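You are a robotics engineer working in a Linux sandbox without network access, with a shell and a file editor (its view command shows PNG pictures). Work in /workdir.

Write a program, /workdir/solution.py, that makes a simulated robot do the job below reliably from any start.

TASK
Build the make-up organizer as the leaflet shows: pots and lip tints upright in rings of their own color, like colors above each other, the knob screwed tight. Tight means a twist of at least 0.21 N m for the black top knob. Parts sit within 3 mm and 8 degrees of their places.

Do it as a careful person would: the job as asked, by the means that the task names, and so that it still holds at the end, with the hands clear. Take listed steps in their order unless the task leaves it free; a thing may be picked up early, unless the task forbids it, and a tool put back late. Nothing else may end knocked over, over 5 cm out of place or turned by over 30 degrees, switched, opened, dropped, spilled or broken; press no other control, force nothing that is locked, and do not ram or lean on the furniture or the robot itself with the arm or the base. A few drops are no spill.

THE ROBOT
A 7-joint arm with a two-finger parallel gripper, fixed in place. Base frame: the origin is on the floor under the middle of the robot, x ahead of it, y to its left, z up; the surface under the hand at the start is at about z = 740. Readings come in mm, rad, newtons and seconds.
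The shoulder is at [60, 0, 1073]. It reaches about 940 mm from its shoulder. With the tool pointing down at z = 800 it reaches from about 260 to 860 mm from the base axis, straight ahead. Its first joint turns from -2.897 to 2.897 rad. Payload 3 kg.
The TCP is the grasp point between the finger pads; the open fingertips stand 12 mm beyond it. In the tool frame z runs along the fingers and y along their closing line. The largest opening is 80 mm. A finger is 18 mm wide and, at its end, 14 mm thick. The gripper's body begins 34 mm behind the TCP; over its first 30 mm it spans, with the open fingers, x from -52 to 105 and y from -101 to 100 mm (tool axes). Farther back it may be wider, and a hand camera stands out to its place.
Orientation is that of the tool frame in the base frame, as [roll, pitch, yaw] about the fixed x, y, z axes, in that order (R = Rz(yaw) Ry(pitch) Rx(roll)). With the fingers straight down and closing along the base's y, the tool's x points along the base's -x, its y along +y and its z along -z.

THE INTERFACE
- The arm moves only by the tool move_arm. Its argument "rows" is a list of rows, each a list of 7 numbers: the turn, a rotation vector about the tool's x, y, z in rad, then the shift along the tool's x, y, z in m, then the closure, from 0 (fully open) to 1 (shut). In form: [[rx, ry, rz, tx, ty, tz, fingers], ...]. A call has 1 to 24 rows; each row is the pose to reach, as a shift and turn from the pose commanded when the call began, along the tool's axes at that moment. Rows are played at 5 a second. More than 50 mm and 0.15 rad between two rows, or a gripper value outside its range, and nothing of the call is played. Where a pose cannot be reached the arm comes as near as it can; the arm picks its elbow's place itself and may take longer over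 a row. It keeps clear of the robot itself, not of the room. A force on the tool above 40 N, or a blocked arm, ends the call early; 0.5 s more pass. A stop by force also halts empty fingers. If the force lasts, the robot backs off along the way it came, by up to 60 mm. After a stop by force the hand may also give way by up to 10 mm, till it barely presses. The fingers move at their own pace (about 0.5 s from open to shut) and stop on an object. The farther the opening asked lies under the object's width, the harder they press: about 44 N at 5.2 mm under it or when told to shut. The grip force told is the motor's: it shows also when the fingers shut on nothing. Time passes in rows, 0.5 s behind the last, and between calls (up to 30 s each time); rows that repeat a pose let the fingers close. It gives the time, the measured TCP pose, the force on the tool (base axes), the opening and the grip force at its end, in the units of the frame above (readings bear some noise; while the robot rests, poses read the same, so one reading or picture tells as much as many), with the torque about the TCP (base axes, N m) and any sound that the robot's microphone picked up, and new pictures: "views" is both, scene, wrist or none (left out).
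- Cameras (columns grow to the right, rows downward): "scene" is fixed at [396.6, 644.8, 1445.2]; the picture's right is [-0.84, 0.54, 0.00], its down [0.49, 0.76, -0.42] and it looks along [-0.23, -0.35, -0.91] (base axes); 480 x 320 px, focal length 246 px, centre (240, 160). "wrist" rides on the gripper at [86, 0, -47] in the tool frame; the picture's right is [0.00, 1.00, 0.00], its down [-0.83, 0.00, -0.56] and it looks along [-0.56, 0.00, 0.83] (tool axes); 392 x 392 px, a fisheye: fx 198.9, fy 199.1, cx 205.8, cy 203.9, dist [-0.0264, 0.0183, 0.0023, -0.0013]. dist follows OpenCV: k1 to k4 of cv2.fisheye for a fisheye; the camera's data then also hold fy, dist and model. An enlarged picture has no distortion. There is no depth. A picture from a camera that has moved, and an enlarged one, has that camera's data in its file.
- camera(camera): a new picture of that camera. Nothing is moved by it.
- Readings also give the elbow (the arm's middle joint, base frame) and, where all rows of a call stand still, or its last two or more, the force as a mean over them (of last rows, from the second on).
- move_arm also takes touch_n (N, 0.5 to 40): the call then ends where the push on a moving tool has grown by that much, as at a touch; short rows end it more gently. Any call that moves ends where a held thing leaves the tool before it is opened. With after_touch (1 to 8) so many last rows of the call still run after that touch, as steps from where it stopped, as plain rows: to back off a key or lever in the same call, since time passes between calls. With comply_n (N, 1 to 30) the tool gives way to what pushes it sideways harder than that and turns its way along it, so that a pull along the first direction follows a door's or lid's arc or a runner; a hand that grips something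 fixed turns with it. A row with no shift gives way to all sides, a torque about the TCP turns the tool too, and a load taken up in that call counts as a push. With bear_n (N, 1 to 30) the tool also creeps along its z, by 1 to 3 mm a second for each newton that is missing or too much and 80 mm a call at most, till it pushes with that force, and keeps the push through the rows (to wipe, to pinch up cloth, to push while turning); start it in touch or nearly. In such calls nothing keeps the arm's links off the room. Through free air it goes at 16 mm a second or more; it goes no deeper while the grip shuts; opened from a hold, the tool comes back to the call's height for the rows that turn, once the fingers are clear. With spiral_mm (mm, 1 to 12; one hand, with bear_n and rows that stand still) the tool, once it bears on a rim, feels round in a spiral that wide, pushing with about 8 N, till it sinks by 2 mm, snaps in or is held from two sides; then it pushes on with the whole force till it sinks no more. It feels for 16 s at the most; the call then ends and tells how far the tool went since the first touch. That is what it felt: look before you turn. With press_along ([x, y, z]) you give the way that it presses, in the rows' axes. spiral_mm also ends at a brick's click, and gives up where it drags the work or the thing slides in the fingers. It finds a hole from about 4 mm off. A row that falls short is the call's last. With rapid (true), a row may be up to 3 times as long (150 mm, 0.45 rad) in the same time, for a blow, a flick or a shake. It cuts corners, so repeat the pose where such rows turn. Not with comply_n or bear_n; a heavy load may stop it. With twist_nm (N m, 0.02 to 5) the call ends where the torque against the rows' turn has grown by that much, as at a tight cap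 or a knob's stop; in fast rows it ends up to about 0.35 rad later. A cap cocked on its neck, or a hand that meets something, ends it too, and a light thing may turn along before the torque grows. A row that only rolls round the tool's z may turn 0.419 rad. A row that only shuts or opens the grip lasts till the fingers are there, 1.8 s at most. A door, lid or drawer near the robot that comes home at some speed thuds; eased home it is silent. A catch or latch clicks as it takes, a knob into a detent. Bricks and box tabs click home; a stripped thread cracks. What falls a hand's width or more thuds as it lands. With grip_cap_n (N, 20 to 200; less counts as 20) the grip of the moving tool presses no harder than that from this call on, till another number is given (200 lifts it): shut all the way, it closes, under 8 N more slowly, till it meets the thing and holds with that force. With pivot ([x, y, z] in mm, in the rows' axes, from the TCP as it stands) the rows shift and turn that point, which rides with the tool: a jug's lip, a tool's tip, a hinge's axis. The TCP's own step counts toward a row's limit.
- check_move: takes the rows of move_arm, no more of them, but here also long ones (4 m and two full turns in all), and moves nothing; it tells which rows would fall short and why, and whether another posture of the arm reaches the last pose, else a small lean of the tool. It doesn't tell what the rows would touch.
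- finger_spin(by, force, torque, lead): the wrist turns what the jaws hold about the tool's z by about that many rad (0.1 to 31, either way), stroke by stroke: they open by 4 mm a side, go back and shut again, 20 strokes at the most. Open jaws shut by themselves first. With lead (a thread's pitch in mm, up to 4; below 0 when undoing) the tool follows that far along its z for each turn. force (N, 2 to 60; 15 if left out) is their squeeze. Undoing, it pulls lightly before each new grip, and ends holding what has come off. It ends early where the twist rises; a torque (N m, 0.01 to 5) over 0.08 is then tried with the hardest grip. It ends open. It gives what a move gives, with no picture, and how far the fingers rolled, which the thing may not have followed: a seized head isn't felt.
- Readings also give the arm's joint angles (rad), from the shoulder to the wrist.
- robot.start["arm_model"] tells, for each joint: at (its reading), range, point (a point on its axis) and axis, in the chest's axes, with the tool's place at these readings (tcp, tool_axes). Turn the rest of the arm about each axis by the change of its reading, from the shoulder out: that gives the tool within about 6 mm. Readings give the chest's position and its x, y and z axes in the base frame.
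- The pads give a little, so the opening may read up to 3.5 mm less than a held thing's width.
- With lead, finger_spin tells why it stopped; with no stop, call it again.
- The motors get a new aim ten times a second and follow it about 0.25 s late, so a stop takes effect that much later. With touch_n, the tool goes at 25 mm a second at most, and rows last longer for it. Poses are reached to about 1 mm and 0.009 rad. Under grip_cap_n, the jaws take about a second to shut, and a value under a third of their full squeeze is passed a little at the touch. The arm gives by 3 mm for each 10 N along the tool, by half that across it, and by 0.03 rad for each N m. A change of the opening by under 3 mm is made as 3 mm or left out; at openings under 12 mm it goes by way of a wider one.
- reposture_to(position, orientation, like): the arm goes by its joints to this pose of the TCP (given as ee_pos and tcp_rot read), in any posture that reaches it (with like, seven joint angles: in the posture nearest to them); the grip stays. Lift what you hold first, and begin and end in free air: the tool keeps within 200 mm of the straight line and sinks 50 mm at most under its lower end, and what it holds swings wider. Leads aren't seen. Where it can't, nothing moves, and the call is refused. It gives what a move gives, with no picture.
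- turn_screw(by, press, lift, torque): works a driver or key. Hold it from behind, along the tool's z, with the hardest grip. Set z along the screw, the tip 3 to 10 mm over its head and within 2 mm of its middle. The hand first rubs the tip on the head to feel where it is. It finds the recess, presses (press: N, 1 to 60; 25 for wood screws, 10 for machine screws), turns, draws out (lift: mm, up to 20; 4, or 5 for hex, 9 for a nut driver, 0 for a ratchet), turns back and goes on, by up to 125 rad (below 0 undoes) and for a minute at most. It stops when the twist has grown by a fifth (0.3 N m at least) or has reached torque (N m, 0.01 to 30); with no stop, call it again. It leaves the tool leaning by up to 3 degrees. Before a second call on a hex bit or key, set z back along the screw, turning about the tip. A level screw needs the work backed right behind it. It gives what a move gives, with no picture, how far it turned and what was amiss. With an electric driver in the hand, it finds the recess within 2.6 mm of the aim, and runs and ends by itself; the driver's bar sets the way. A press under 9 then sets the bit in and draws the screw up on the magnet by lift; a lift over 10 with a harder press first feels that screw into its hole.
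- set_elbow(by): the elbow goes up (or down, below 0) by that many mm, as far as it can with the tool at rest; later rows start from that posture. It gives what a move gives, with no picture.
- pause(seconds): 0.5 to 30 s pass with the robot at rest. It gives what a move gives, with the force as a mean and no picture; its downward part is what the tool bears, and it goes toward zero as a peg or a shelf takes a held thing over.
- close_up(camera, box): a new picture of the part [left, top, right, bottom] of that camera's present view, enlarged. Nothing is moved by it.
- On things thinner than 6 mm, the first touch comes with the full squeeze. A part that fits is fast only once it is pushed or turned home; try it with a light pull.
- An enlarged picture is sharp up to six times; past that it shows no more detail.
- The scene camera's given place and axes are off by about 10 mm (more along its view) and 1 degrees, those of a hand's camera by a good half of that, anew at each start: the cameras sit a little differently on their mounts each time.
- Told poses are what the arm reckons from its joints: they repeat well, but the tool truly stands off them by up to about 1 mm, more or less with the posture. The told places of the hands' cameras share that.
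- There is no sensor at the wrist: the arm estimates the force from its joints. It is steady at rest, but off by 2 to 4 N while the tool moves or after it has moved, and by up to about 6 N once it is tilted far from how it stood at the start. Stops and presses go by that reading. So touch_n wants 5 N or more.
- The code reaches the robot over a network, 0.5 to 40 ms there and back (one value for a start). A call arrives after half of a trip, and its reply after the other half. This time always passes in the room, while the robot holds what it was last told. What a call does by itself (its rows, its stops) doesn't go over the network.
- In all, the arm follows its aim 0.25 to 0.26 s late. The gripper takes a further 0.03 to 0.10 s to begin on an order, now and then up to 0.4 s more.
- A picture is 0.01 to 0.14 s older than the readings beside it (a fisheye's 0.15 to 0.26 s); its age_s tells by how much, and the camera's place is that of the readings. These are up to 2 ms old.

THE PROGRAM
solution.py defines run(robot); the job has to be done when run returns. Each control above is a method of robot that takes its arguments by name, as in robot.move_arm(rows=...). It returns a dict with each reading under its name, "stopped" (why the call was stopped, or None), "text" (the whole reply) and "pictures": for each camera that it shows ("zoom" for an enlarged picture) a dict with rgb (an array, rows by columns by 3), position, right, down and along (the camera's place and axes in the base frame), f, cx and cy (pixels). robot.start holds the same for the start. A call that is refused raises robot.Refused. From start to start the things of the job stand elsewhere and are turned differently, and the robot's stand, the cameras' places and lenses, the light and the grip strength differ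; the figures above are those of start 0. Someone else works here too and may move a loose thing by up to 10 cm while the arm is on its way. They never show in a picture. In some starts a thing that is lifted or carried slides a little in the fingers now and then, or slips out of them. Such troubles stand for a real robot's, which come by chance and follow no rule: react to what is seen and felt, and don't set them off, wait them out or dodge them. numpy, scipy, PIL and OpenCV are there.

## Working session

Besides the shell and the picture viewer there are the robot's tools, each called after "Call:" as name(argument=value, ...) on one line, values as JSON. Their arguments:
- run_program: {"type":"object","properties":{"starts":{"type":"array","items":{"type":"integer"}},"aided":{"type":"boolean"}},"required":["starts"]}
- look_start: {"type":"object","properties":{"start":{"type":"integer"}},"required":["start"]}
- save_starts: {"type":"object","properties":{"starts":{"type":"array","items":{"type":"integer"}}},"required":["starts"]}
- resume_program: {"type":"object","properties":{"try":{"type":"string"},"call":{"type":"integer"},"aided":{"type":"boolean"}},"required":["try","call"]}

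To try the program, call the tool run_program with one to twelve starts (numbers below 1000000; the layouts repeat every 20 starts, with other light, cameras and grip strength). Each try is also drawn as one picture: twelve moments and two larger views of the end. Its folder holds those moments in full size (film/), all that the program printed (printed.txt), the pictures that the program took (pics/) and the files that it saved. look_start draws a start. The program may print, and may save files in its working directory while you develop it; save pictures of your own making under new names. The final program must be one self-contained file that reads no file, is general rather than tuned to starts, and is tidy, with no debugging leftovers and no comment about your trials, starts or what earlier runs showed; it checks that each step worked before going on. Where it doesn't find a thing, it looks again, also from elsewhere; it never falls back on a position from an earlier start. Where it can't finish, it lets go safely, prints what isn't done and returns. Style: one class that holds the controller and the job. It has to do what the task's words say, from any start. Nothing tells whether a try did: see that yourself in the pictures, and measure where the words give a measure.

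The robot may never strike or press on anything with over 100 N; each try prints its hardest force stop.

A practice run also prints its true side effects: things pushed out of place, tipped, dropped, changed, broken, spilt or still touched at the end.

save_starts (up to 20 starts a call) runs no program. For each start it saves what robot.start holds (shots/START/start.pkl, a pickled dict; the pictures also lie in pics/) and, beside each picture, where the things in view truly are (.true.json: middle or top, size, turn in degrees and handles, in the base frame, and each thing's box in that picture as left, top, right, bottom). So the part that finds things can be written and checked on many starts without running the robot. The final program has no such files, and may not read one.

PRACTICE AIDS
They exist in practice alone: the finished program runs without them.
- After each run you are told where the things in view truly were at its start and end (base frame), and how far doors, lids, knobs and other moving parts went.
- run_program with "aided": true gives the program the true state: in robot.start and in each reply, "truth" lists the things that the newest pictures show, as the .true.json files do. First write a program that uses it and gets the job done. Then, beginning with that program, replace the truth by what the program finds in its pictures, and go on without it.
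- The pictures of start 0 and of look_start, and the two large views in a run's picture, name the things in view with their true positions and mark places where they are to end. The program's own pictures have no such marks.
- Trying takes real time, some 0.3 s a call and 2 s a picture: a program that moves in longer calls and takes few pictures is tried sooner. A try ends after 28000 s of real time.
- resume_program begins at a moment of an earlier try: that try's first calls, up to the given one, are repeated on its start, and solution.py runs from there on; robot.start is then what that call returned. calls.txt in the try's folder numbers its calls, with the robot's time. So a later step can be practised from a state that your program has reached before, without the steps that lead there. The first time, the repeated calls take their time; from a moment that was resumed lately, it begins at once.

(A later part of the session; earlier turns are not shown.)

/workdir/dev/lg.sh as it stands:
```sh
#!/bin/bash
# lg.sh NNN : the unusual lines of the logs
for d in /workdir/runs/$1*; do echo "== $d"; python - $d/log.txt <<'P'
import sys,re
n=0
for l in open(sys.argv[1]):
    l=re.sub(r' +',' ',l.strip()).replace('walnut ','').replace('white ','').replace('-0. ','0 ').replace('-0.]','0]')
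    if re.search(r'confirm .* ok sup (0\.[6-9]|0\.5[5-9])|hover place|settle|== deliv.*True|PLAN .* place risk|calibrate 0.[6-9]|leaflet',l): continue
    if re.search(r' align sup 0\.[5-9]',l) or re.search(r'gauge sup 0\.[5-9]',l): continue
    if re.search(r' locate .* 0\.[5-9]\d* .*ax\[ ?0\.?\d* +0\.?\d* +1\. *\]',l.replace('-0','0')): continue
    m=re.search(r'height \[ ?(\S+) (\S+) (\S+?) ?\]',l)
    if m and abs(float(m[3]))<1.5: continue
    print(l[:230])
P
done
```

```bash
cd /workdir && wc -l src/*.py dev/wrap.py && dev/lg.sh 021 | cut -c1-260 | head -120
```

```text
  167 src/a_geom.py
  166 src/b_model.py
  235 src/c_hand.py
  188 src/d_vision.py
  205 src/e_find.py
  151 src/f_plan.py
  244 src/g_job.py
  115 dev/wrap.py
 1471 total
== /workdir/runs/021_start0
79 t121 holders [(0.56, 65.1), (0.56, 64.9), (0.52, 64.8), (0.53, 64.8), (0.61, -90.3), (0.59, -90.2), (0.57, -90.4), (0.57, -90.5)]
79 t121 locate tier 0.4 [ 81.1 -189.8 10.8] ax[ 0. 0 1.] yaw89.9 4.6s
90 t157 locate red pot 0.54 [237.4 456.7 79.4] ax[-0.79 -0.61 -0.04] yaw-52.4 6.1s
90 t157 locate orange pot 0 None 12.7s
90 t157 locate pink tint 0.7 [-215. -97.8 -2.3] ax[-1. -0.01 0 ] yaw-89.4 4.0s
[137 reposture] [1.164, 0.307, 0.056, 1.831, -0.028, 0.956, -3.089]
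[150 reposture] [0.939, 0.326, 0.01, 1.775, 0.021, 1.089, 0.546]
[164 reposture] [1.401, 0.71, 0.052, 1.19, -0.049, 1.197, -2.864]
[173 reposture] [0.089, 0.293, 0.035, 1.883, 0.4, 0.829, 1.833]
[203 reposture] [1.025, 0.483, 0.049, 1.548, -0.031, 1.114, -2.845]
207 t418 height [ 0. 0 27.6] F [-1.9 -1.2 0.2] M [ 0.19 -0.28 0.09]
208 t419 insert MISSED
214 t427 height [-0.1 -0.4 27. ] F [-2. -1. 1.] M [-0.09 -0.07 0.26]
215 t428 insert MISSED
221 t436 height [0 0.4 29.1] F [-2.3 -1.1 0.1] M [-0.06 0.01 0.23]
222 t438 insert MISSED
264 t503 height [ 0.4 0.2 26.6] F [-1.7 4. 1. ] M [-0.23 -0.15 -0.02]
265 t504 insert MISSED
270 t514 height [ 0.7 0.3 23.3] F [1.7 1.4 2.6] M [-0.14 -0.13 0.16]
271 t515 insert MISSED
277 t523 height [ 1.3 -0.2 27.1] F [ 0.8 -0.1 0.5] M [ 0.14 -0.04 -0.06]
278 t525 insert MISSED
300 t562 gauge SLID sup 0.42 d [ 0.8 -0.3 4.6] [-1. 79. 2.] wide 0.80 [ 0.8 -0.3 4.6] [-1. 79. 2.] TRUE[ 1.3 -0.8 -1.1] tilt 5/4
[412 move_arm] stopped in row 12: the held thing left the tool; the commanded pose is now the measured one | None |
412 t764 !! TROUBLE RuntimeError('the pink pot slipped out of the fingers')
[442 reposture] [0.45, -0.096, -0.01, 2.382, -0.101, 0.728, 0.513]
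444 t824 hover stand [ -87. -225. 16.] lean -0.13 head -60
457 t844 == delivered pink pot place False [ -87.4 -225.5 15.7] ax[0 0 1.] yaw-179.1
[468 reposture] [0.539, -0.079, -0.089, 2.344, -0.18, 0.805, 1.091]
470 t875 hover stand [ -87. -225. 16.] lean -0.14 head -60
483 t895 == delivered pink pot place False [ -87.3 -225.5 15.6] ax[0 0. 1.] yaw-171.3
518 t952 PLAN red pot stand none 0.1s
518 t952 PLAN red pot lie none 0.1s
518 t952 PLAN red pot upend none 0.1s
518 t952 !! TROUBLE LookupError('the red pot cannot be gripped')
```

```bash
cd /workdir && cat src/a_geom.py src/b_model.py
```

```text
"""Builds the make-up organizer: rails, dividers, pots, tier, collar, knob and lip tints.

Lengths are in mm, angles in rad. The job is planned in the site frame: its origin lies on the
work board under the middle of the organizer, x points away from the robot and z up.
"""
from types import SimpleNamespace as Record

import cv2
import numpy as np
from scipy import ndimage
from scipy.spatial.transform import Rotation

UP = np.array([0.0, 0.0, 1.0])


# ---------------------------------------------------------------- geometry

def pose(position=(0, 0, 0), rotation=np.eye(3)):
    """One pose, or many."""
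    matrix = np.zeros(np.broadcast_shapes(np.shape(position)[:-1], np.shape(rotation)[:-2]) + (4, 4))
    matrix[..., :3, :3], matrix[..., :3, 3], matrix[..., 3, 3] = rotation, position, 1
    return matrix


def turn(vector):
    return Rotation.from_rotvec(vector).as_matrix()


def turn_of(rotation):
    return Rotation.from_matrix(rotation).as_rotvec()


def yaw(angle):
    c, s = np.cos(angle), np.sin(angle)
    return np.array([[c, -s, 0], [s, c, 0], [0, 0, 1]])


def nudge(x):
    """The pose for six numbers: a shift and a rotation vector."""
    return pose(x[:3], turn(x[3:6]))


def inv(matrix):
    return pose(-matrix[:3, 3] @ matrix[:3, :3], matrix[:3, :3].T)


def carry(matrix, points):
    """The points as moved by a pose, or by each of many poses."""
    moved = np.asarray(points) @ np.swapaxes(matrix[..., :3, :3], -1, -2)
    return moved + (matrix[:3, 3] if matrix.ndim == 2 else matrix[..., None, :3, 3])


def unit(vector):
    return vector / np.maximum(np.linalg.norm(vector, axis=-1, keepdims=True), 1e-9)


def wrap(angle, middle=0.0):
    return (angle - middle + np.pi) % (2 * np.pi) + middle - np.pi


def swing(a, b):
    """The smallest rotation that takes the unit vector a to b."""
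    axis = np.cross(a, b)
    if np.linalg.norm(axis) < 1e-7 and a @ b < 0:
        axis = 1e-9 * unit(np.cross(a, [0.3, 0.8, 0.5]))
    return turn(axis / max(np.linalg.norm(axis), 1e-12) * np.arctan2(np.linalg.norm(axis), a @ b))


def downward(heading, lean=0.0):
    """Tool axes with the fingers down and the camera facing heading; a lean lifts the camera."""
    return yaw(heading) @ turn([0, lean, 0]) @ np.diag([-1.0, 1.0, -1.0])


def block(x, y, z, angle=0.0, rounding=0.0):
    """A solid from its three ranges, turned about the z axis, with rounded upright edges."""
    middle = yaw(angle)[:2, :2] @ [np.mean(x), np.mean(y)]
    return [*middle, angle, np.ptp(x) / 2, np.ptp(y) / 2, rounding, min(z), max(z)]


def drum(x, y, radius, z):
    return [x, y, 0.0, radius, radius, radius, min(z), max(z)]


def in_solids(points, solids):
    """The x and y of each point in the axes of each solid."""
    dx, dy = points[:, None, 0] - solids[:, 0], points[:, None, 1] - solids[:, 1]
    c, s = np.cos(solids[:, 2]), np.sin(solids[:, 2])
    return dx * c + dy * s, dy * c - dx * s


def beside(points, solids):
    """The level distance of each point from each solid's outline, negative inside."""
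    x, y = in_solids(points, solids)
    x, y = abs(x) - solids[:, 3] + solids[:, 5], abs(y) - solids[:, 4] + solids[:, 5]
    return np.hypot(x.clip(0), y.clip(0)) + np.minimum(np.maximum(x, y), 0) - solids[:, 5]


def free_run(eye, points, solids):
    """The share of the way from the eye to each point that lies before the first solid."""
    solids = np.asarray(solids, float)
    half = np.c_[solids[:, 3:5] - 0.2 * solids[:, 5:6], (solids[:, 7] - solids[:, 6]) / 2] - 0.2
    enter, leave = 0.0, np.inf
    for size, start, end in zip(half.T, *[(*in_solids(p, solids), p[:, 2:] - solids[:, 6:].mean(1))
                                          for p in (eye[None], points)]):
        ray = np.where(abs(end - start) < 1e-9, 1e-9, end - start)
        a, b = (-size - start) / ray, (size - start) / ray
        enter, leave = np.maximum(enter, np.minimum(a, b)), np.minimum(leave, np.maximum(a, b))
    return np.where(leave > enter, enter, np.inf).min(1)


def gaps(points, solids, cap=15.0):
    """The distance of each point from the nearest solid, all taken to reach down to the floor."""
    flat = points.reshape(-1, 3)
    low, high = flat.min(0) - cap, flat.max(0) + cap
    x, y, z = flat.T.copy()
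    nearest = np.full(len(flat), cap)
    for solid in np.asarray(solids, float):
        span = abs(yaw(solid[2])[:2, :2]) @ solid[3:5]
        if solid[7] > low[2] and (solid[:2] + span > low[:2]).all() and (solid[:2] - span < high[:2]).all():
            near = np.flatnonzero((z < solid[7] + cap) & (abs(x - solid[0]) < span[0] + cap)
                                  & (abs(y - solid[1]) < span[1] + cap))
            side, above = beside(flat[near], solid[None])[:, 0], z[near] - solid[7]
            gap = np.hypot(side.clip(0), above.clip(0)) + np.maximum(side, above).clip(None, 0)
            nearest[near] = np.minimum(nearest[near], gap)
    return nearest.reshape(points.shape[:-1])


def circle(count):
    angles = (np.arange(count) + 0.37) * 2 * np.pi / count
    return np.c_[np.cos(angles), np.sin(angles)]


def rectangle(length, width):
    return np.array([[1, -1], [1, 1], [-1, 1], [-1, -1]]) * [length / 2, width / 2]


def lattice(*axes):
    return np.stack(np.meshgrid(*axes, indexing='ij'), -1).reshape(-1, len(axes)).astype(float)


def shell(x, y, z, spacing):
    """Points on the faces of a box."""
    points = lattice(*[np.linspace(*r, int(np.ceil(np.ptp(r) / spacing)) + 1) for r in (x, y, z)])
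    return points[((points == points.min(0)) | (points == points.max(0))).any(1)]


def raised(matrix, height):
    return pose((0, 0, height)) @ matrix


def between(start, end, shares):
    spin = turn_of(end[:3, :3] @ start[:3, :3].T)
    return [pose(start[:3, 3] + s * (end[:3, 3] - start[:3, 3]), turn(s * spin) @ start[:3, :3]) for s in shares]


def apart(a, b):
    """The distance and the angle between two poses."""
    return np.linalg.norm(a[:3, 3] - b[:3, 3]), np.linalg.norm(turn_of(a[:3, :3] @ b[:3, :3].T))


def robust_step(jacobian, misses, prior, scale):
    """The step that explains the misses, outliers aside, and keeps prior + step near to zero."""
    step = np.zeros(len(prior))
    for _ in range(4):
        weighed = jacobian.T / (1 + ((jacobian @ step - misses) / scale) ** 2) / scale ** 2
        step = np.linalg.solve(weighed @ jacobian + np.eye(len(prior)), weighed @ misses - prior)
    return step


# ---------------------------------------------------------------- colors and shapes

COLORS = ('red', 'pink', 'purple', 'orange', 'white', 'black', 'brass', 'walnut', 'wood', 'plain')
WOOD, PLAIN = COLORS.index('wood'), COLORS.index('plain')
# The way in Lab space in which each ring color stands out from wood; all else is told by lightness.
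CONTRAST = np.array([(0, 0.95, -0.3), (0, 0.45, -0.9), (0, 0.5, -0.86), (0, 0.75, 0.65)] + [(1, 0, 0)] * 6)


def likeness(hsv, board_hue):
    """How well each pixel goes with each of COLORS, from -1 to 1."""
    hue, strength, light = cv2.split(hsv)
    hue = (hue + 180) % 360 - 180

    def over(value, limit, soft):
        return np.clip((value - limit) / soft, -1, 1)

    def hues(low, high):
        return np.minimum(over(hue, low, 4), over(high, hue, 4))

    def every(*tests):
        return np.min(tests, 0)

    lit = over(light, 0.1, 0.04)
    glare = every(over(light, 0.85, 0.05), over(0.3, strength, 0.1)).clip(None, 0.2)
    maps = [np.maximum(glare, every(hues(-16, 11), over(strength, 0.55, 0.12), lit)),
            np.maximum(glare, every(hues(-78, 3), over(strength, 0.04, 0.03), over(0.66, strength, 0.08),
                                    over(light, 0.22, 0.08))),
            np.maximum(glare, every(hues(-110, -55), over(strength, 0.3, 0.1), lit)),
            np.maximum(glare, every(hues(12, 55), over(strength + (light - 0.8).clip(0), 0.66, 0.08),
                                    over(light, 0.25, 0.08))),
            every(over(np.where(abs(hue - 10) < 60, 0.36, 0.14), strength, 0.08), over(light, 0.2, 0.08)),
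            np.max([over(0.14, light, 0.05), over(0.25, strength, 0.1).clip(None, -0.2),
                    every(hues(-180, -60), over(0.4, strength, 0.1), over(0.5, light, 0.1)).clip(None, 0.5)], 0),
            np.maximum(glare, every(hues(10, 62), over(strength, 0.7, 0.1), lit)),
            np.max([every(hues(0, 27), over(0.42, light, 0.08), over(strength, 0.65, 0.1)), -lit,
                    every(hues(-5, board_hue - 3.3), over(0.66, strength, 0.1), over(strength, 0.12, 0.05))], 0)]
    return np.dstack(maps + [0 * hue] * 2).astype(np.float32)


def lathe(outline, profile, at=(0, 0)):
    """Edge and surface samples of a body. The profile gives, from the bottom up, rows of the
    outline's scale, the height, and the color of the face that follows."""
    scale, height = np.array([row[:2] for row in profile], float).T
    nodes = np.dstack([scale[:, None, None] * outline + at, np.tile(height[:, None], len(outline))])
    ahead = np.roll(nodes, -1, 1)
    area = np.cross(ahead[1:] - nodes[:-1], nodes[1:] - ahead[:-1]) / 2
    normal = unit(area)
    color = np.tile([[COLORS.index(row[2])] for row in profile[:-1]], len(outline))
    outer = np.tile(np.diff(height)[:, None] > -1e-6, len(outline))
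    faces = np.dstack([normal, color, outer])
    edges = []
    for group in ((nodes[1:-1], ahead[1:-1], faces[1:], faces[:-1]),
                  (nodes[:-1], nodes[1:], np.roll(faces, 1, 1), faces)):
        for start, end, left, right in zip(*[a.reshape(-1, a.shape[-1]) for a in group]):
            along, bend = unit(end - start), left[:3] @ right[:3]
            sharp = bend < (0.75 if min(abs(left[2]), abs(right[2])) < 0.1 else 0.5)
            fold = left[3] != right[3] or sharp and np.cross(left[:3], right[:3]) @ along > 0
            if fold or bend < 0.9999:
                length = np.linalg.norm(end - start)
                count = int(np.clip(length / 2.5, 6 if len(outline) == 4 and length > 3 else 1, 30))
                edges += [[*(start + share * (end - start)), *along, *left[:4], *right[:4], fold, left[4] * right[4]]
                          for share in np.linspace(0, 1, count + 2)[1:-1]]
    size = (np.linalg.norm(area, axis=2) * (color < WOOD)).ravel()
    count = int(size.sum() / 4)
    i, j = np.divmod(np.searchsorted(np.cumsum(size), (np.arange(count) + 0.5) * 4), len(outline))
    u, v = np.random.default_rng(0).random((2, count, 1))
    points = (nodes[i, j] * u + ahead[i, j] * (1 - u)) * v + (nodes[i + 1, j] * u + ahead[i + 1, j] * (1 - u)) * (1 - v)
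    return np.array(edges), np.c_[points, normal[i, j], color[i, j]]


def shape(*bodies, signed=False):
    """Bodies put together. A signed shape is of light wood and rings, lit from above."""
    edges, skin = [np.vstack(samples) for samples in zip(*bodies)]
    if signed:
        edges = edges[(edges[:, 9] != WOOD) | (edges[:, 8] > 0.9)]
    skin = skin[np.random.default_rng(0).permutation(len(skin))[:220]]
    return Record(points=edges[:, :3], along=edges[:, 3:6], left=edges[:, 6:10], right=edges[:, 10:14],
                  fold=edges[:, 14] > 0, outer=edges[:, 15] > 0, signed=signed,
                  skin=skin[:, :3], normals=skin[:, 3:6], colors=skin[:, 6].astype(int))


def slab(length, width, z, color, at=(0, 0)):
    return lathe(rectangle(length, width), [(0, z[0], color), (1, z[0], color), (1, z[1], color), (0, z[1])], at)


# ---------------------------------------------------------------- the kit

TABLE, PLATE, POST_TOP, TIER_SEAT, TENON_TOP, HUB_TOP, ROD_TOP = -12.0, 14.0, 46.0, 66.2, 87.0, 88.0, 113.0
CORNERS = {'red': (-1, -1), 'purple': (-1, 1), 'pink': (1, -1), 'orange': (1, 1)}
QUARTERS = np.arange(4) * np.pi / 2
POT_RING, TINT_RING = 42.0, 31.8
ROUND = circle(40)

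BASE_BLOCKS = [block((-89.7, 89.7), (-89.7, 89.7), (0, PLATE)), block((-6.6, 6.6), (-6.6, 6.6), (0, TENON_TOP))] + [
    block(x, y, (0, top), angle) for angle in QUARTERS for x, y, top in (
        ((77, 89.4), (77, 89.4), POST_TOP), ((3.1, 13.3), (3.1, 13.3), TIER_SEAT),
        ((60.4, 71.6), (3.1, 7.7), 26), ((60.4, 71.6), (-7.7, -3.1), 26))]
BASE_SOLIDS = BASE_BLOCKS + [drum(0, 0, 3, (0, ROD_TOP))] + [
    block(x, (70.8 * side, 77 * side), (0, POST_TOP), angle)
    for angle in QUARTERS for side in (1, -1) for x in ((72.9, 78), (84.2, 89.4))]
BASE = shape(*[slab(*(abs(yaw(b[2])[:2, :2]) @ b[3:5] * 2), b[6:], 'wood', b[:2]) for b in BASE_BLOCKS],
             *[lathe(ROUND, [(0, PLATE, 'plain'), (24.8, PLATE, c), (24.8, 18.7, c), (21.2, 18.7, c),
                             (21.2, 14.5, c), (0, 14.5)], np.multiply(at, POT_RING)) for c, at in CORNERS.items()],
             signed=True)
# The work board with its tint rack, its pin and the holders of the rails and dividers.
BOARD_SOLIDS = [block((-2000, 2000), (-2000, 2000), (-100, TABLE)), block((-157.5, 157.5), (-275, 275), (TABLE, 0)),
                block((-152, -120), (-94, 94), (0, 20)), drum(135, 38, 4, (0, 12)),
                block((-124, -55), (137, 258), (0, 12)), block((0, 130), (137, 258), (0, 12))]
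HOLDERS = {'rail': [(65.5, y) for y in (145, 180, 215, 250)], 'divider': [(-89.5, y) for y in (145, 180, 215, 250)]}
ZONES = [(70, -220), (-130, -250), (-170, 0), (-60, 190), (140, 30)]
OUTSKIRTS = [(-40, 380), (-40, -420)]
EDGE = -230.0
SURE = 0.38
# Where a part is aimed, along and across it, at each new try to put it in.
SHIFTS = [(0, 0), (0, 0), (1.2, 0), (-1.2, 0), (0, 0.8), (0, -0.8), (2.4, 0.4), (-2.4, -0.4)]
STANCES = ('place', 'stand', 'lie', 'upend')


# For each kind: the stretch of its z axis along which the pads may press, the height of its middle
# when in place, the height at which it enters that place, and the slant from which it rights itself.
KINDS = {'rail': ((-15, 15), PLATE + 15, POST_TOP, 0), 'divider': ((-23, 23), PLATE + 23, TIER_SEAT, 0),
         'pot': ((-14, 15), PLATE + 16, 19.0, 0.3), 'tier': ((-7, 11), TIER_SEAT + 11, TENON_TOP, 0),
         'collar': ((-7, 7), HUB_TOP + 7, ROD_TOP, 0.45), 'knob': ((-6.5, 6.7), HUB_TOP + 26, ROD_TOP, 0.3),
         'tint': ((-33, 34), TIER_SEAT + 39, TIER_SEAT + 18.2, 0)}


def kit():
    """The parts in the leaflet's order. The origin of each is its middle; width is that of the place to grip."""
    def part(kind, color, size, width, *bodies):
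        stretch, level, entry, slant = KINDS[kind]
        return Record(kind=kind, color=color, name=f'{color} {kind}', size=np.array(size, float), width=width,
                      shape=shape(*bodies, signed=kind == 'tier'), stretch=stretch, level=level, entry=entry,
                      slant=slant, flat=kind in ('rail', 'divider'), round=kind not in ('rail', 'divider', 'tier'),
                      pose=None, seen=None, done=False)

    def turned(kind, color, diameter, height, profile):
        return part(kind, color, (diameter, diameter, height), diameter,
                    lathe(ROUND, [(r, z - height / 2, *rest) for r, z, *rest in profile]))

    def flat(kind, color, length, height):
        top, short = height / 2, 1 - 3.4 / length
        profile = [(0, -top), (short, -top), (1, 1.7 - top), (1, top - 1.7), (short, top), (0, top)]
        return part(kind, color, (length, 5, height), 5,
                    lathe(rectangle(length, 5), [(*row, color) for row in profile]))

    parts = [flat('rail', 'walnut', 152, 30) for _ in range(4)] + [flat('divider', 'white', 69, 46) for _ in range(4)]
    parts += [turned('pot', c, 40, 32, [(0, 0, 'white'), (18.2, 0, 'white'), (20, 1.8, 'white'), (20, 19.5, c),
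                                        (20, 31, c), (19.2, 32, c), (0, 32)]) for c in CORNERS]
    parts.append(part(
        'tier', 'purple', (125, 125, 22), 33.4,
        lathe(circle(60), [(0, -11, 'wood'), (62.5, -11, 'wood'), (62.5, -6.7, 'wood'), (0, -6.7)]),
        lathe(ROUND, [(16.8, -6.7, 'wood'), (16.8, 10.9, 'wood'), (0, 10.9)]),
        lathe(rectangle(14.5, 14.5), [(1.1, 10.9, 'wood'), (1, 10.9, 'plain'), (0, 10.9)]),
        *[lathe(ROUND, [(0, -6.7, 'plain'), (13.4, -6.7, c), (13.4, 7.2, c), (9.8, 7.2, c), (9.8, 0)],
                np.multiply(at, TINT_RING)) for c, at in CORNERS.items()]))
    parts[-1].name = 'tier'
    parts.append(turned('collar', 'brass', 22, 14, [(0, 0, 'plain'), (3.5, 0, 'brass'), (11, 0, 'brass'),
                                                    (11, 14, 'brass'), (3.5, 14, 'plain'), (0, 14)]))
    parts.append(turned('knob', 'black', 30, 24, [
        (0, 0, 'black'), (11.7, 0, 'black'), (11.7, 3, 'black'), (15, 5.5, 'black'), (15, 18.7, 'black'),
        (14.3, 19.9, 'black'), (7.4, 24, 'black'), (0, 24)]))
    parts += [turned('tint', c, 19, 70, [(0, 0, 'black'), (8.2, 0, 'black'), (9.45, 1.3, 'black'), (9.45, 26.2, 'plain'),
                                         (9.5, 31.1, c), (9.5, 69, c), (8.3, 70, c), (0, 70)]) for c in CORNERS]
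    return parts
```

```bash
cd /workdir && cat src/c_hand.py src/d_vision.py
```

```text
# ---------------------------------------------------------------- the hand

CAMERA, VIEW = np.array([86.0, 0, -47]), np.array([-0.56, 0, 0.83])
HAND_BODY = np.vstack([
    shell((-28, 28), (-104, 104), (-100, -33), 9)[::2], shell((-28, 28), (-104, 104), (-34, -32), 6),
    shell((-54, -28), (-18, 18), (-80, -40), 6), shell((-46, 46), (-94, 46), (-190, -105), 22),
    carry(pose((91, 0, -61), turn([0, -0.59, 0])), shell((-14.5, 14.5), (-14.5, 14.5), (-14.5, 14.5), 6)),
    carry(pose((55, 0, -77), turn([0, -0.43, 0])), shell((-28, 28), (-9, 9), (-8, 8), 7))])


def hand_points(opening):
    """Points on the hand, in the tool frame."""
    finger = shell((-9.5, 9.5), (0, 14), (-33, 12), 4.8)
    finger[:, 1] = opening / 2 + finger[:, 1] * np.interp(finger[:, 2], (-20, -3), (26 / 14, 1))
    return np.vstack([finger, finger * [1, -1, 1], HAND_BODY])


def hand_solids(opening):
    """What of the hand stands in its camera's view, in the tool frame."""
    half = opening / 2
    return [block((-23, 23), (-102, 102), (-100, -34.5))] + [
        block((-11.5, 11.5), np.multiply(y, side), z) for side in (1, -1)
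        for y, z in (((half - 1, half + 21), (-11, 14)), ((half + 3, half + 29), (-34, -7)))]


class Organizer:
    """The controller and the job. A step that goes wrong raises RuntimeError and is tried anew."""

    def __init__(self, robot):
        self.robot = robot
        self.reading = robot.start
        self.site = pose((0, 0, 752))
        self.mount = np.eye(4)
        self.board_hue = 28.0
        self.aim = self.tool()
        self.opening = 80.0
        self.fixtures = []
        self.parts = kit()
        self.tier = next(part for part in self.parts if part.kind == 'tier')
        self.held = self.grip = None
        self.random = np.random.default_rng(0)

    # ------------------------------------------------------------ the arm

    def tool(self):
        rotation = Rotation.from_euler('xyz', self.reading['tcp_rot']).as_matrix()
        return inv(self.site) @ pose(self.reading['ee_pos'], rotation)

    def set_site(self, site):
        self.aim = inv(site) @ self.site @ self.aim
        self.site = site

    def shoulder(self):
        start = self.robot.start
        return carry(inv(self.site), np.add(start['chest position'], start['arm_model']['point'][0]))

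    def arm_at(self, angles):
        """The tool's pose, the joints' axes and points on them, for each row of joint angles."""
        model = self.robot.start['arm_model']
        frame = inv(self.site) @ pose(np.tile(self.robot.start['chest position'], (len(angles), 1)))
        axes, points = [], []
        for change, axis, point in zip((angles - model['at']).T, model['axis'], model['point']):
            axes.append(frame[:, :3, :3] @ axis)
            points.append(frame[:, :3, :3] @ point + frame[:, :3, 3])
            rotation = turn(np.outer(change, unit(np.array(axis))))
            frame = frame @ pose(point - rotation @ point, rotation)
        return frame @ pose(model['tcp'], np.transpose(model['tool_axes'])), np.stack(axes, 1), np.stack(points, 1)

    def postures(self, tools):
        """Elbow-up joint angles for the tool poses, and how far each keeps from the arm's limits."""
        tools = np.asarray(tools)
        limits = np.array(self.robot.start['arm_model']['range'])
        outward = (tools[:, :3, 3] - 200 * tools[:, :3, 2] - self.shoulder()) @ self.site[:3, :3].T
        across = tools[:, :3, 1] @ self.site[:3, :3].T
        angles = np.tile([0, 0.4, 0, 2.0, 0, 0.9, 0], (len(tools), 1))
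        angles[:, 0] = np.arctan2(outward[:, 1], outward[:, 0])
        angles[:, 6] = wrap(angles[:, 0] - np.arctan2(-across[:, 0], across[:, 1]), limits[6].mean())
        ease = np.array([1, 1, 0.3, 1, 0.6, 1, 1])
        for _ in range(16):
            now, axes, points = self.arm_at(angles)
            miss = np.c_[(tools - now)[:, :3, 3] / 300, turn_of(tools[:, :3, :3] @ now[:, :3, :3].swapaxes(1, 2))]
            effect = np.dstack([np.cross(axes, now[:, None, :3, 3] - points) / 300, axes]) * ease[:, None]
            step = ease * (effect @ np.linalg.solve(effect.swapaxes(1, 2) @ effect + 1e-4 * np.eye(6), miss[..., None]))[..., 0]
            angles += step / np.maximum(1, abs(step).max(1, keepdims=True) / 0.4)
        margins = np.c_[angles - limits[:, 0], limits[:, 1] - angles + [0, 0, 0, 0.1, 0, 0, 0], angles[:, 3] - 0.5,
                        1 - abs(angles[:, 2]), 2 - abs(angles[:, 4])]
        return angles, np.where(abs(miss).max(1) < 1e-3, margins.min(1), -1)

    def rows(self, poses):
        steps = inv(self.aim) @ np.asarray(poses)
        closure = np.full(len(steps), np.clip(1 - self.opening / 80, 0, 1))
        turns = turn_of(steps[:, :3, :3])
        for last, this in zip(turns, turns[1:]):
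            this += unit(this) * 2 * np.pi * np.round((last - this) @ unit(this) / (2 * np.pi))
        return np.c_[turns, steps[:, :3, 3] / 1000, closure].tolist()

    def play(self, poses, **options):
        """Plays the poses as rows and tells whether a touch, if one was asked for, ended them."""
        for first in range(0, len(poses), 20):
            way = np.array([self.aim, *poses[first:first + 20]])
            self.reading = self.robot.move_arm(rows=self.rows(way[1:]), views='none', **options)
            stopped, tool = self.reading['stopped'], self.tool()
            self.aim = way[-1]
            if stopped:
                fine = [p for a, b in zip(way, way[1:]) for p in between(a, b, np.linspace(0, 1, 21))]
                self.aim = min(fine, key=lambda p: np.dot(apart(p, tool), (1, 50)))
            distance, angle = apart(self.aim, tool)
            if distance > (8 if options else 4) or angle > 0.04:
                self.aim = tool
            if self.held and self.reading['opening'] < self.grip.opening - 2.5:
                lost, self.held = self.held, None
                lost.seen = (tool @ inv(self.grip.pose))[:3, 3]
                raise RuntimeError(f'the {lost.name} slipped out of the fingers')
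            if stopped and 'as much as was asked' in stopped:
                return True
            if stopped or 'out of reach' in self.reading['text']:
                raise RuntimeError(f'a move was cut short: {stopped or "out of reach"}')
        return False

    def line(self, end, step=40.0, start=None):
        start = self.aim if start is None else start
        distance, angle = apart(start, end)
        count = int(max(distance / step, angle / 0.14)) + 1
        return between(start, end, np.arange(1, count + 1) / count)

    def go(self, end, step=40.0, rest=1, **options):
        return self.play(self.line(end, step) + [end] * rest, **options)

    def set_jaws(self, opening):
        self.opening = opening
        self.play([self.aim] * 3)

    def settle(self, goal, lever=0.0):
        """Brings the tool to the goal in spite of the joints' friction, by coming in from the same
        side again and again. The lever is how far from the tool an error of angle matters."""
        side = np.cross(UP, unit(goal[:3, 3] - self.shoulder()))
        offset = pose(2 * side + 7 * UP, turn(0.016 * UP + 0.012 * np.cross(side, UP)))
        aim = goal
        for _ in range(3):
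            away = pose(aim[:3, 3] + offset[:3, 3], offset[:3, :3] @ aim[:3, :3])
            self.play(self.line(away) + [away] + between(away, aim, (0.55, 0.9, 1)))
            tool = self.tool()
            shift, spin = (goal - tool)[:3, 3], turn_of(goal[:3, :3] @ tool[:3, :3].T)
            if np.linalg.norm(shift[:2] + lever * np.cross(spin, -UP)[:2] / 3) < 0.3 and abs(spin[2]) * lever < 0.3:
                break
            aim = pose(self.aim[:3, 3] + 0.8 * shift, turn(0.8 * spin) @ self.aim[:3, :3])

    def route(self, start, end):
        """The poses of a way up, across over all that stands there, and down."""
        distance, angle = apart(start, end)
        (first, last), _ = self.postures([start, end])
        count = int(max(distance / 20, abs(last - first).max() / 0.09, angle / 0.09)) + 2
        shares = (1 - np.cos(np.linspace(0, np.pi, count + 1)))[:, None] / 2
        way = self.arm_at(first + shares * (last - first))[0]
        way[:, :3, 3] = start[:3, 3] + shares * (end - start)[:3, 3]
        way[0], way[-1] = start, end
        points = carry(way, self.load_points(max(self.opening, self.reading['opening'])))
        lifts = np.zeros(len(way))
        floor = 55 if self.held else 85
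        while (low := (gaps(points + lifts[:, None, None] * UP, self.obstacles(self.held), 14).min(1) < 14)
               | (points[..., 2].min(1) + lifts < floor)).any():
            lifts += 6 * low
        heights = ndimage.maximum_filter1d(way[:, 2, 3] + lifts, 3)
        way[:, 2, 3] = np.minimum(np.maximum.accumulate(heights), np.maximum.accumulate(heights[::-1])[::-1])
        return [*way, end]

    def straighten(self):
        """Brings the elbow back up, high over the table, if it has swung aside."""
        angles = np.array(self.reading['joint angles'])
        if abs(angles[1]) < 0.15 or abs(self.postures([self.tool()])[0][0] - angles).max() < 0.65:
            return
        spot = self.aim[:3, 3]
        high = self.route(self.aim, pose((min(spot[0], 100), spot[1], max(spot[2], 260)), self.aim[:3, :3]))
        self.follow(high)
        goal = self.site @ self.aim
        self.reading = self.robot.reposture_to(position=goal[:3, 3].tolist(), like=self.postures([self.aim])[0][0].tolist(),
                                               orientation=Rotation.from_matrix(goal[:3, :3]).as_euler('xyz').tolist())

    def follow(self, way):
        poses = []
        for stop in way[:-1]:
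            poses += self.line(stop, start=poses[-1] if poses else None)
        self.play(poses + [poses[-1]] + self.line(way[-1], 25, poses[-1]) + [way[-1]] * 2)

    def travel(self, end, opening=None):
        self.straighten()
        way = self.route(self.aim, end)
        if opening is not None:
            if apart(way[0], self.aim)[0] > 1:
                self.go(way[0], rest=0)
            self.opening = opening
            way = self.route(self.aim, end)
        self.follow(way)

    def reachable(self, *tools):
        """Whether the robot itself finds that it can go through these poses."""
        self.straighten()
        way = []
        for end in tools:
            route = self.route(way[-1] if way else self.aim, end)
            way += [route[k] for k in np.linspace(0, len(route) - 2, 6).astype(int)] + [end]
        try:
            return 'short' not in self.robot.check_move(rows=self.rows(way))['text']
        except self.robot.Refused:
            return False

    # ------------------------------------------------------------ what stands in the way

    @staticmethod
    def solids_of(part, placed):
        """Upright solids that hold the part at the given pose."""
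        x, y, z = placed[:3, 3]
        if part.kind == 'tier' and placed[2, 2] > 0.98:
            rings = carry(placed, [(*np.multiply(at, TINT_RING), 0) for at in CORNERS.values()])
            return [drum(x, y, 62.5, (z - 11, z - 7)), drum(x, y, 16.7, (z - 7, z + 11))] + [
                drum(*ring[:2], 13.5, (z - 7, z + 7.2)) for ring in rings]
        points = carry(placed, part.shape.points)
        heights = points[:, 2].min(), points[:, 2].max()
        if not part.flat and abs(placed[2, 2]) > 0.9:
            return [drum(x, y, np.linalg.norm(points[:, :2] - (x, y), axis=1).max(), heights)]
        along = placed[:, 0 if part.flat else 2]
        angle = np.arctan2(along[1], along[0])
        local = points @ yaw(angle)
        return [block(*[(v.min(), v.max()) for v in local.T[:2]], heights, angle)]

    def obstacles(self, *but):
        return self.fixtures + [solid for part in self.parts if part.pose is not None
                                and not any(part is other for other in but) for solid in self.solids_of(part, part.pose)]

    def load_points(self, opening):
        """Points on the hand and on what it holds, in the tool frame."""
        points = hand_points(opening)
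        return np.vstack([points, carry(inv(self.grip.pose), self.held.shape.points[::2])]) if self.held else points

    # ------------------------------------------------------------ pictures

    def develop(self, shot, wrist=True):
        rgb = shot['rgb'].astype(np.float32) / 255
        axes = Rotation.from_matrix(np.c_[shot['right'], shot['down'], shot['along']]).as_matrix()
        return Record(told=pose(shot['position'], axes), focal=shot['f'], centre=np.array([shot['cx'], shot['cy']]),
                      lab=cv2.GaussianBlur(cv2.cvtColor(rgb, cv2.COLOR_RGB2Lab), (0, 0), 0.7),
                      hsv=cv2.cvtColor(cv2.GaussianBlur(rgb, (0, 0), 0.9), cv2.COLOR_RGB2HSV), size=np.array(rgb.shape[1::-1]),
                      tool=self.site @ self.tool() if wrist else None, opening=self.reading['opening'], tweak=np.eye(4))

    def eye(self, picture):
        """The pose of the camera that took the picture."""
        mount = np.eye(4) if picture.tool is None else self.mount
        return inv(self.site) @ picture.told @ mount @ picture.tweak

    def snap(self, points, margin):
        """An enlarged picture, by the hand camera, of the points with a margin round them."""
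        lens = self.robot.start['pictures']['wrist']
        camera = self.tool() @ pose(CAMERA, np.c_[(0, 1, 0), np.cross(unit(VIEW), (0, 1, 0)), unit(VIEW)]) @ self.mount
        rays = carry(inv(camera), np.atleast_2d(points))
        pixels = [lens['cx'], lens['cy']] + lens['f'] * unit(rays[:, :2]) * np.arccos(unit(rays)[:, 2:])
        room = lens['f'] * np.arctan2(margin, np.linalg.norm(rays, axis=1, keepdims=True))
        low, high = (pixels - room).min(0), (pixels + room).max(0)
        half = np.clip((high - low).max() / 2, 33, 130)
        middle = np.clip((low + high) / 2, half, np.array(lens['rgb'].shape[1::-1]) - half)
        box = [int(side) for side in (*(middle - half), *(middle + half))]
        return self.develop(self.robot.close_up(camera='wrist', box=box)['pictures']['zoom'])

    def sight(self, picture, points, solids):
        """The share of the way to each point that neither the solids nor the hand block."""
        eye = self.eye(picture)[:3, 3]
        share = free_run(eye, points, solids) if len(solids) else np.full(len(points), np.inf)
        if picture.tool is not None:
            tool = inv(picture.tool) @ self.site
            share = np.minimum(share, free_run(carry(tool, eye), carry(tool, points), hand_solids(picture.opening)))
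        return share

    def views(self, pictures, solids):
        """The pictures, each with its camera's pose and the depth at which known things hide the rest."""
        views = []
        for picture in pictures:
            eye = self.eye(picture)
            rays = (lattice(*[np.arange(2, side + 2, 4) for side in picture.size]) - picture.centre) / picture.focal
            depth, bare = [self.sight(picture, carry(eye, np.c_[rays, np.ones(len(rays))]), some).reshape(-(-picture.size // 4))
                           for some in (solids, solids[:len(self.fixtures)])]
            views.append(Record(**vars(picture), eye=eye, depth=depth, vacant=depth >= bare,
                                likeness=likeness(picture.hsv, self.board_hue)))
        return views

    @staticmethod
    def pixels(view, points):
        """The rows and columns at which the points appear, and which of them are in plain view."""
        local = carry(inv(view.eye), points)
        pixels = local[..., :2] / local[..., 2:].clip(1) * view.focal + view.centre
        seen = ((pixels >= 0) & (pixels < view.size)).all(-1) & (local[..., 2] > 1)
        u, v = np.moveaxis((pixels * seen[..., None]).astype(int), -1, 0)
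        return v, u, seen & (local[..., 2] < view.depth[u // 4, v // 4] + 4)

    def sample(self, view, points, colors):
        """The likeness of the points' pixels to their colors, and how much each counts: a pixel
        that may show a known part says little."""
        v, u, seen = self.pixels(view, points)
        return view.likeness[v, u, colors], seen * np.where(view.vacant[u // 4, v // 4], 1, 0.1)

    # ------------------------------------------------------------ finding by color

    def seeds(self, color, views, axes):
        """Points of a lattice that show the color from all sides, the clearest first."""
        points = lattice(*axes)
        values, seen = np.array([self.sample(view, points, COLORS.index(color)) for view in views]).swapaxes(0, 1)
        votes = ((values * seen).sum(0) / (seen.sum(0) + 1.5)).reshape([len(axis) for axis in axes]).clip(0)
        votes = ndimage.gaussian_filter(votes, 0.9) - ndimage.gaussian_filter(votes, (7, 7, 0))
        peaks = np.flatnonzero((votes == ndimage.maximum_filter(votes, 5)) & (votes > 0.04))
        return points[peaks[np.argsort(-votes.ravel()[peaks])]]

    def match(self, form, poses, views):
        """For each pose, how well the shape's colors are met on it and missed next to it."""
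        points = carry(poses, form.skin[:110])
        normals = form.normals[:110] @ poses[:, :3, :3].swapaxes(1, 2)
        sums = np.zeros((4, len(poses)))
        for view in views:
            facing = (unit(view.eye[:3, 3] - points) * normals).sum(-1)
            inside, seen = self.sample(view, points, form.colors[:110])
            outside, clear = self.sample(view, points + 5 * normals, form.colors[:110])
            seen, clear = seen * facing.clip(0), clear * (abs(facing) < 0.35)
            sums += [(inside * seen).sum(1), seen.sum(1), (outside.clip(0) * clear).sum(1), clear.sum(1)]
        sunk = (gaps(points, BOARD_SOLIDS[:2]).min(1) + 2).clip(None, 0)
        return sums[0] / (sums[1] + 6) - 0.7 * sums[2] / (sums[3] + 6) + sunk / 15

    def search(self, form, poses, views, shift, spin):
        """The best match that a shrinking random search finds from the given poses."""
        for scale in (1, 1, 0.7, 0.5, 0.35, 0.25):
            noise = self.random.normal(size=(2, 70, 3)) * scale
            parents = poses[np.arange(70) % len(poses)]
            poses = np.vstack([poses, pose(parents[:, :3, 3] + noise[0] * shift, turn(noise[1] * spin) @ parents[:, :3, :3])])
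            scores = self.match(form, poses, views)
            poses = poses[np.argsort(-scores)[:5]]
        return scores.max(), poses[0]

    # ------------------------------------------------------------ measuring by edges

    def measure(self, picture, form, placed, reach, solids, colored=False):
        """Looks for the shape's edges within reach of where they are expected. Gives the points, the
        way across each edge, how far that way it was found, its slack, and how many were in view."""
        eye = self.eye(picture)
        points, local = carry(placed, form.points), carry(inv(placed), eye[:3, 3])
        rays = unit(local - form.points)
        left, right = (rays * form.left[:, :3]).sum(1), (rays * form.right[:, :3]).sum(1)
        outline = (left * right < 0) & form.outer
        fold = form.fold & (np.minimum(left, right) > 0.12)
        on_left = np.where(outline, left > 0, form.left[:, 2] > form.right[:, 2])
        inner, outer = [np.where(on_left, a[:, 3], b[:, 3]).astype(int)
                        for a, b in ((form.left, form.right), (form.right, form.left))]
        if form.signed:
            inner = np.where(outline, np.minimum(inner, outer), inner)
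        camera = carry(inv(eye), points)
        pixels = camera[:, :2] / camera[:, 2:].clip(1) * picture.focal + picture.centre
        use = (outline & (inner < WOOD) if colored else outline | fold) & (camera[:, 2] > 20)
        use = np.flatnonzero(use & ((pixels > 4) & (pixels < picture.size - 4)).all(1))
        use = use[self.sight(picture, points[use], solids) > 1]
        if not len(use):
            none = np.zeros((0, 3))
            return Record(points=none, across=none, miss=none[:, 0], slack=none[:, 0], outline=none[:, 0], count=0)
        points, camera, pixels, outline, inner, outer = [a[use] for a in (points, camera, pixels, outline, inner, outer)]
        across = unit(np.cross(form.along[use], rays[use])) * np.where(on_left[use], 1, -1)[:, None] @ placed[:3, :3].T
        slope = (across @ eye[:3, :3])[:, :2]
        normal, scale = unit(slope), picture.focal / camera[:, 2] / np.linalg.norm(slope, axis=1)
        span = np.maximum(reach * scale, 2)
        steps = np.arange(-np.ceil(span.max()) - 3, np.ceil(span.max()) + 3.1, 0.5)
        spots = pixels[:, None] + steps[:, None] * normal[:, None] - 0.5
        profile = sum(cv2.remap(picture.lab, (spots + k * normal[:, None, ::-1] * [1, -1]).astype(np.float32), None,
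                                cv2.INTER_LINEAR, borderMode=cv2.BORDER_REPLICATE) for k in (-1, 0, 1)) / 3
        change = profile[:, :-2] - profile[:, 2:]
        if form.signed:
            strength = (change * CONTRAST[np.where(outline, inner, WOOD)][:, None]).sum(2)
            favor = 1
        else:
            strength = np.linalg.norm(change, axis=2)
            u, v = np.moveaxis(np.clip(spots + 0.5, 0, picture.size - 1).astype(int), -1, 0)
            own = picture.likeness[v, u, inner[:, None]] - ~outline[:, None] * picture.likeness[v, u, outer[:, None]]
            favor = np.exp(0.6 * (np.roll(own, 5, 1) - np.roll(own, -5, 1)))[:, 2:-2]
        before, here, after = strength[:, :-2], strength[:, 1:-1], strength[:, 2:]
        offsets = steps[2:-2] / span[:, None]
        score = ((here >= before) & (here > after) & (here > 1.5) & (abs(offsets) <= 1)) * here * favor * np.exp(-offsets ** 2)
        best = np.arange(len(use)), score.argmax(1)
        shift = steps[2:-2][best[1]] + (before - after)[best] / 4 / np.minimum((before - 2 * here + after)[best], -1e-6)
        found = score[best] > 0
        return Record(points=points[found], across=across[found], miss=(shift / scale)[found],
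                      slack=np.hypot(0.35, 0.6 / scale)[found], outline=outline[found], count=len(use))

    @staticmethod
    def leverage(edges, frame):
        """How a shift along, and a turn about, the axes of the frame moves the edges."""
        across = edges.across @ frame[:3, :3]
        return np.c_[across, np.cross(carry(inv(frame), edges.points), across)]

    def fit(self, form, start, pictures, solids, freedom, reaches=(3, 2, 1.2, 1), axes=np.eye(3)):
        """Moves the shape onto its edges, held back by its freedom along and about the axes.
        Gives its pose and the share of its edges that the pictures bear out."""
        state, placed = np.zeros(7), start
        for reach in reaches:
            edges = [self.measure(picture, form, placed, reach, solids) for picture in pictures]
            miss, slack = [np.concatenate([getattr(e, name) for e in edges]) for name in ('miss', 'slack')]
            effect = np.vstack([np.c_[self.leverage(e, pose(placed[:3, 3], axes)) * freedom, 0.1 * e.outline] for e in edges])
            step = robust_step(effect, miss, state, slack * max(1, reach / 1.2))
            state[:6] += step[:6]
            shift, spin = (state[:6] * freedom).reshape(2, 3) @ axes.T
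            placed = pose(start[:3, 3] + shift, turn(spin) @ start[:3, :3])
        return placed, np.exp(-((effect @ step - miss) / slack) ** 2).sum() / (sum(e.count for e in edges) + 10)

    def calibrate(self, pictures):
        """Fits the base's place and the camera's seat on the hand to pictures from several sides."""
        freedom = np.r_[9, 9, 9, 0.003, 0.003, 0.05, 6, 6, 8, 0.01, 0.01, 0.01, [0.3, 0.3, 0.3, 1e-3, 1e-3, 1e-3] * len(pictures)]
        state, site, mount = np.zeros(len(freedom)), self.site, self.mount
        for reach in (10, 8, 6, 4, 3, 2, 1.5, 1.2, 1.2):
            edges = [self.measure(p, BASE, np.eye(4), reach, BASE_SOLIDS, reach > 3) for p in pictures]
            effect = np.vstack([np.c_[self.leverage(e, np.eye(4)),
                                      np.kron(np.r_[1, np.eye(len(pictures))[k]], -self.leverage(e, self.eye(p)))]
                                for k, (e, p) in enumerate(zip(edges, pictures))]) * freedom
            miss, slack = [np.concatenate([getattr(e, name) for e in edges]) for name in ('miss', 'slack')]
            state += robust_step(effect, miss, state, slack * max(1, reach / 1.2))
            changes = [nudge(x) for x in (state * freedom).reshape(-1, 6)]
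            self.set_site(site @ changes[0])
            self.mount = mount @ changes[1]
            for picture, tweak in zip(pictures, changes[2:]):
                picture.tweak = tweak
        return np.exp(-(miss / slack) ** 2).sum() / (sum(e.count for e in edges) + 10)
```

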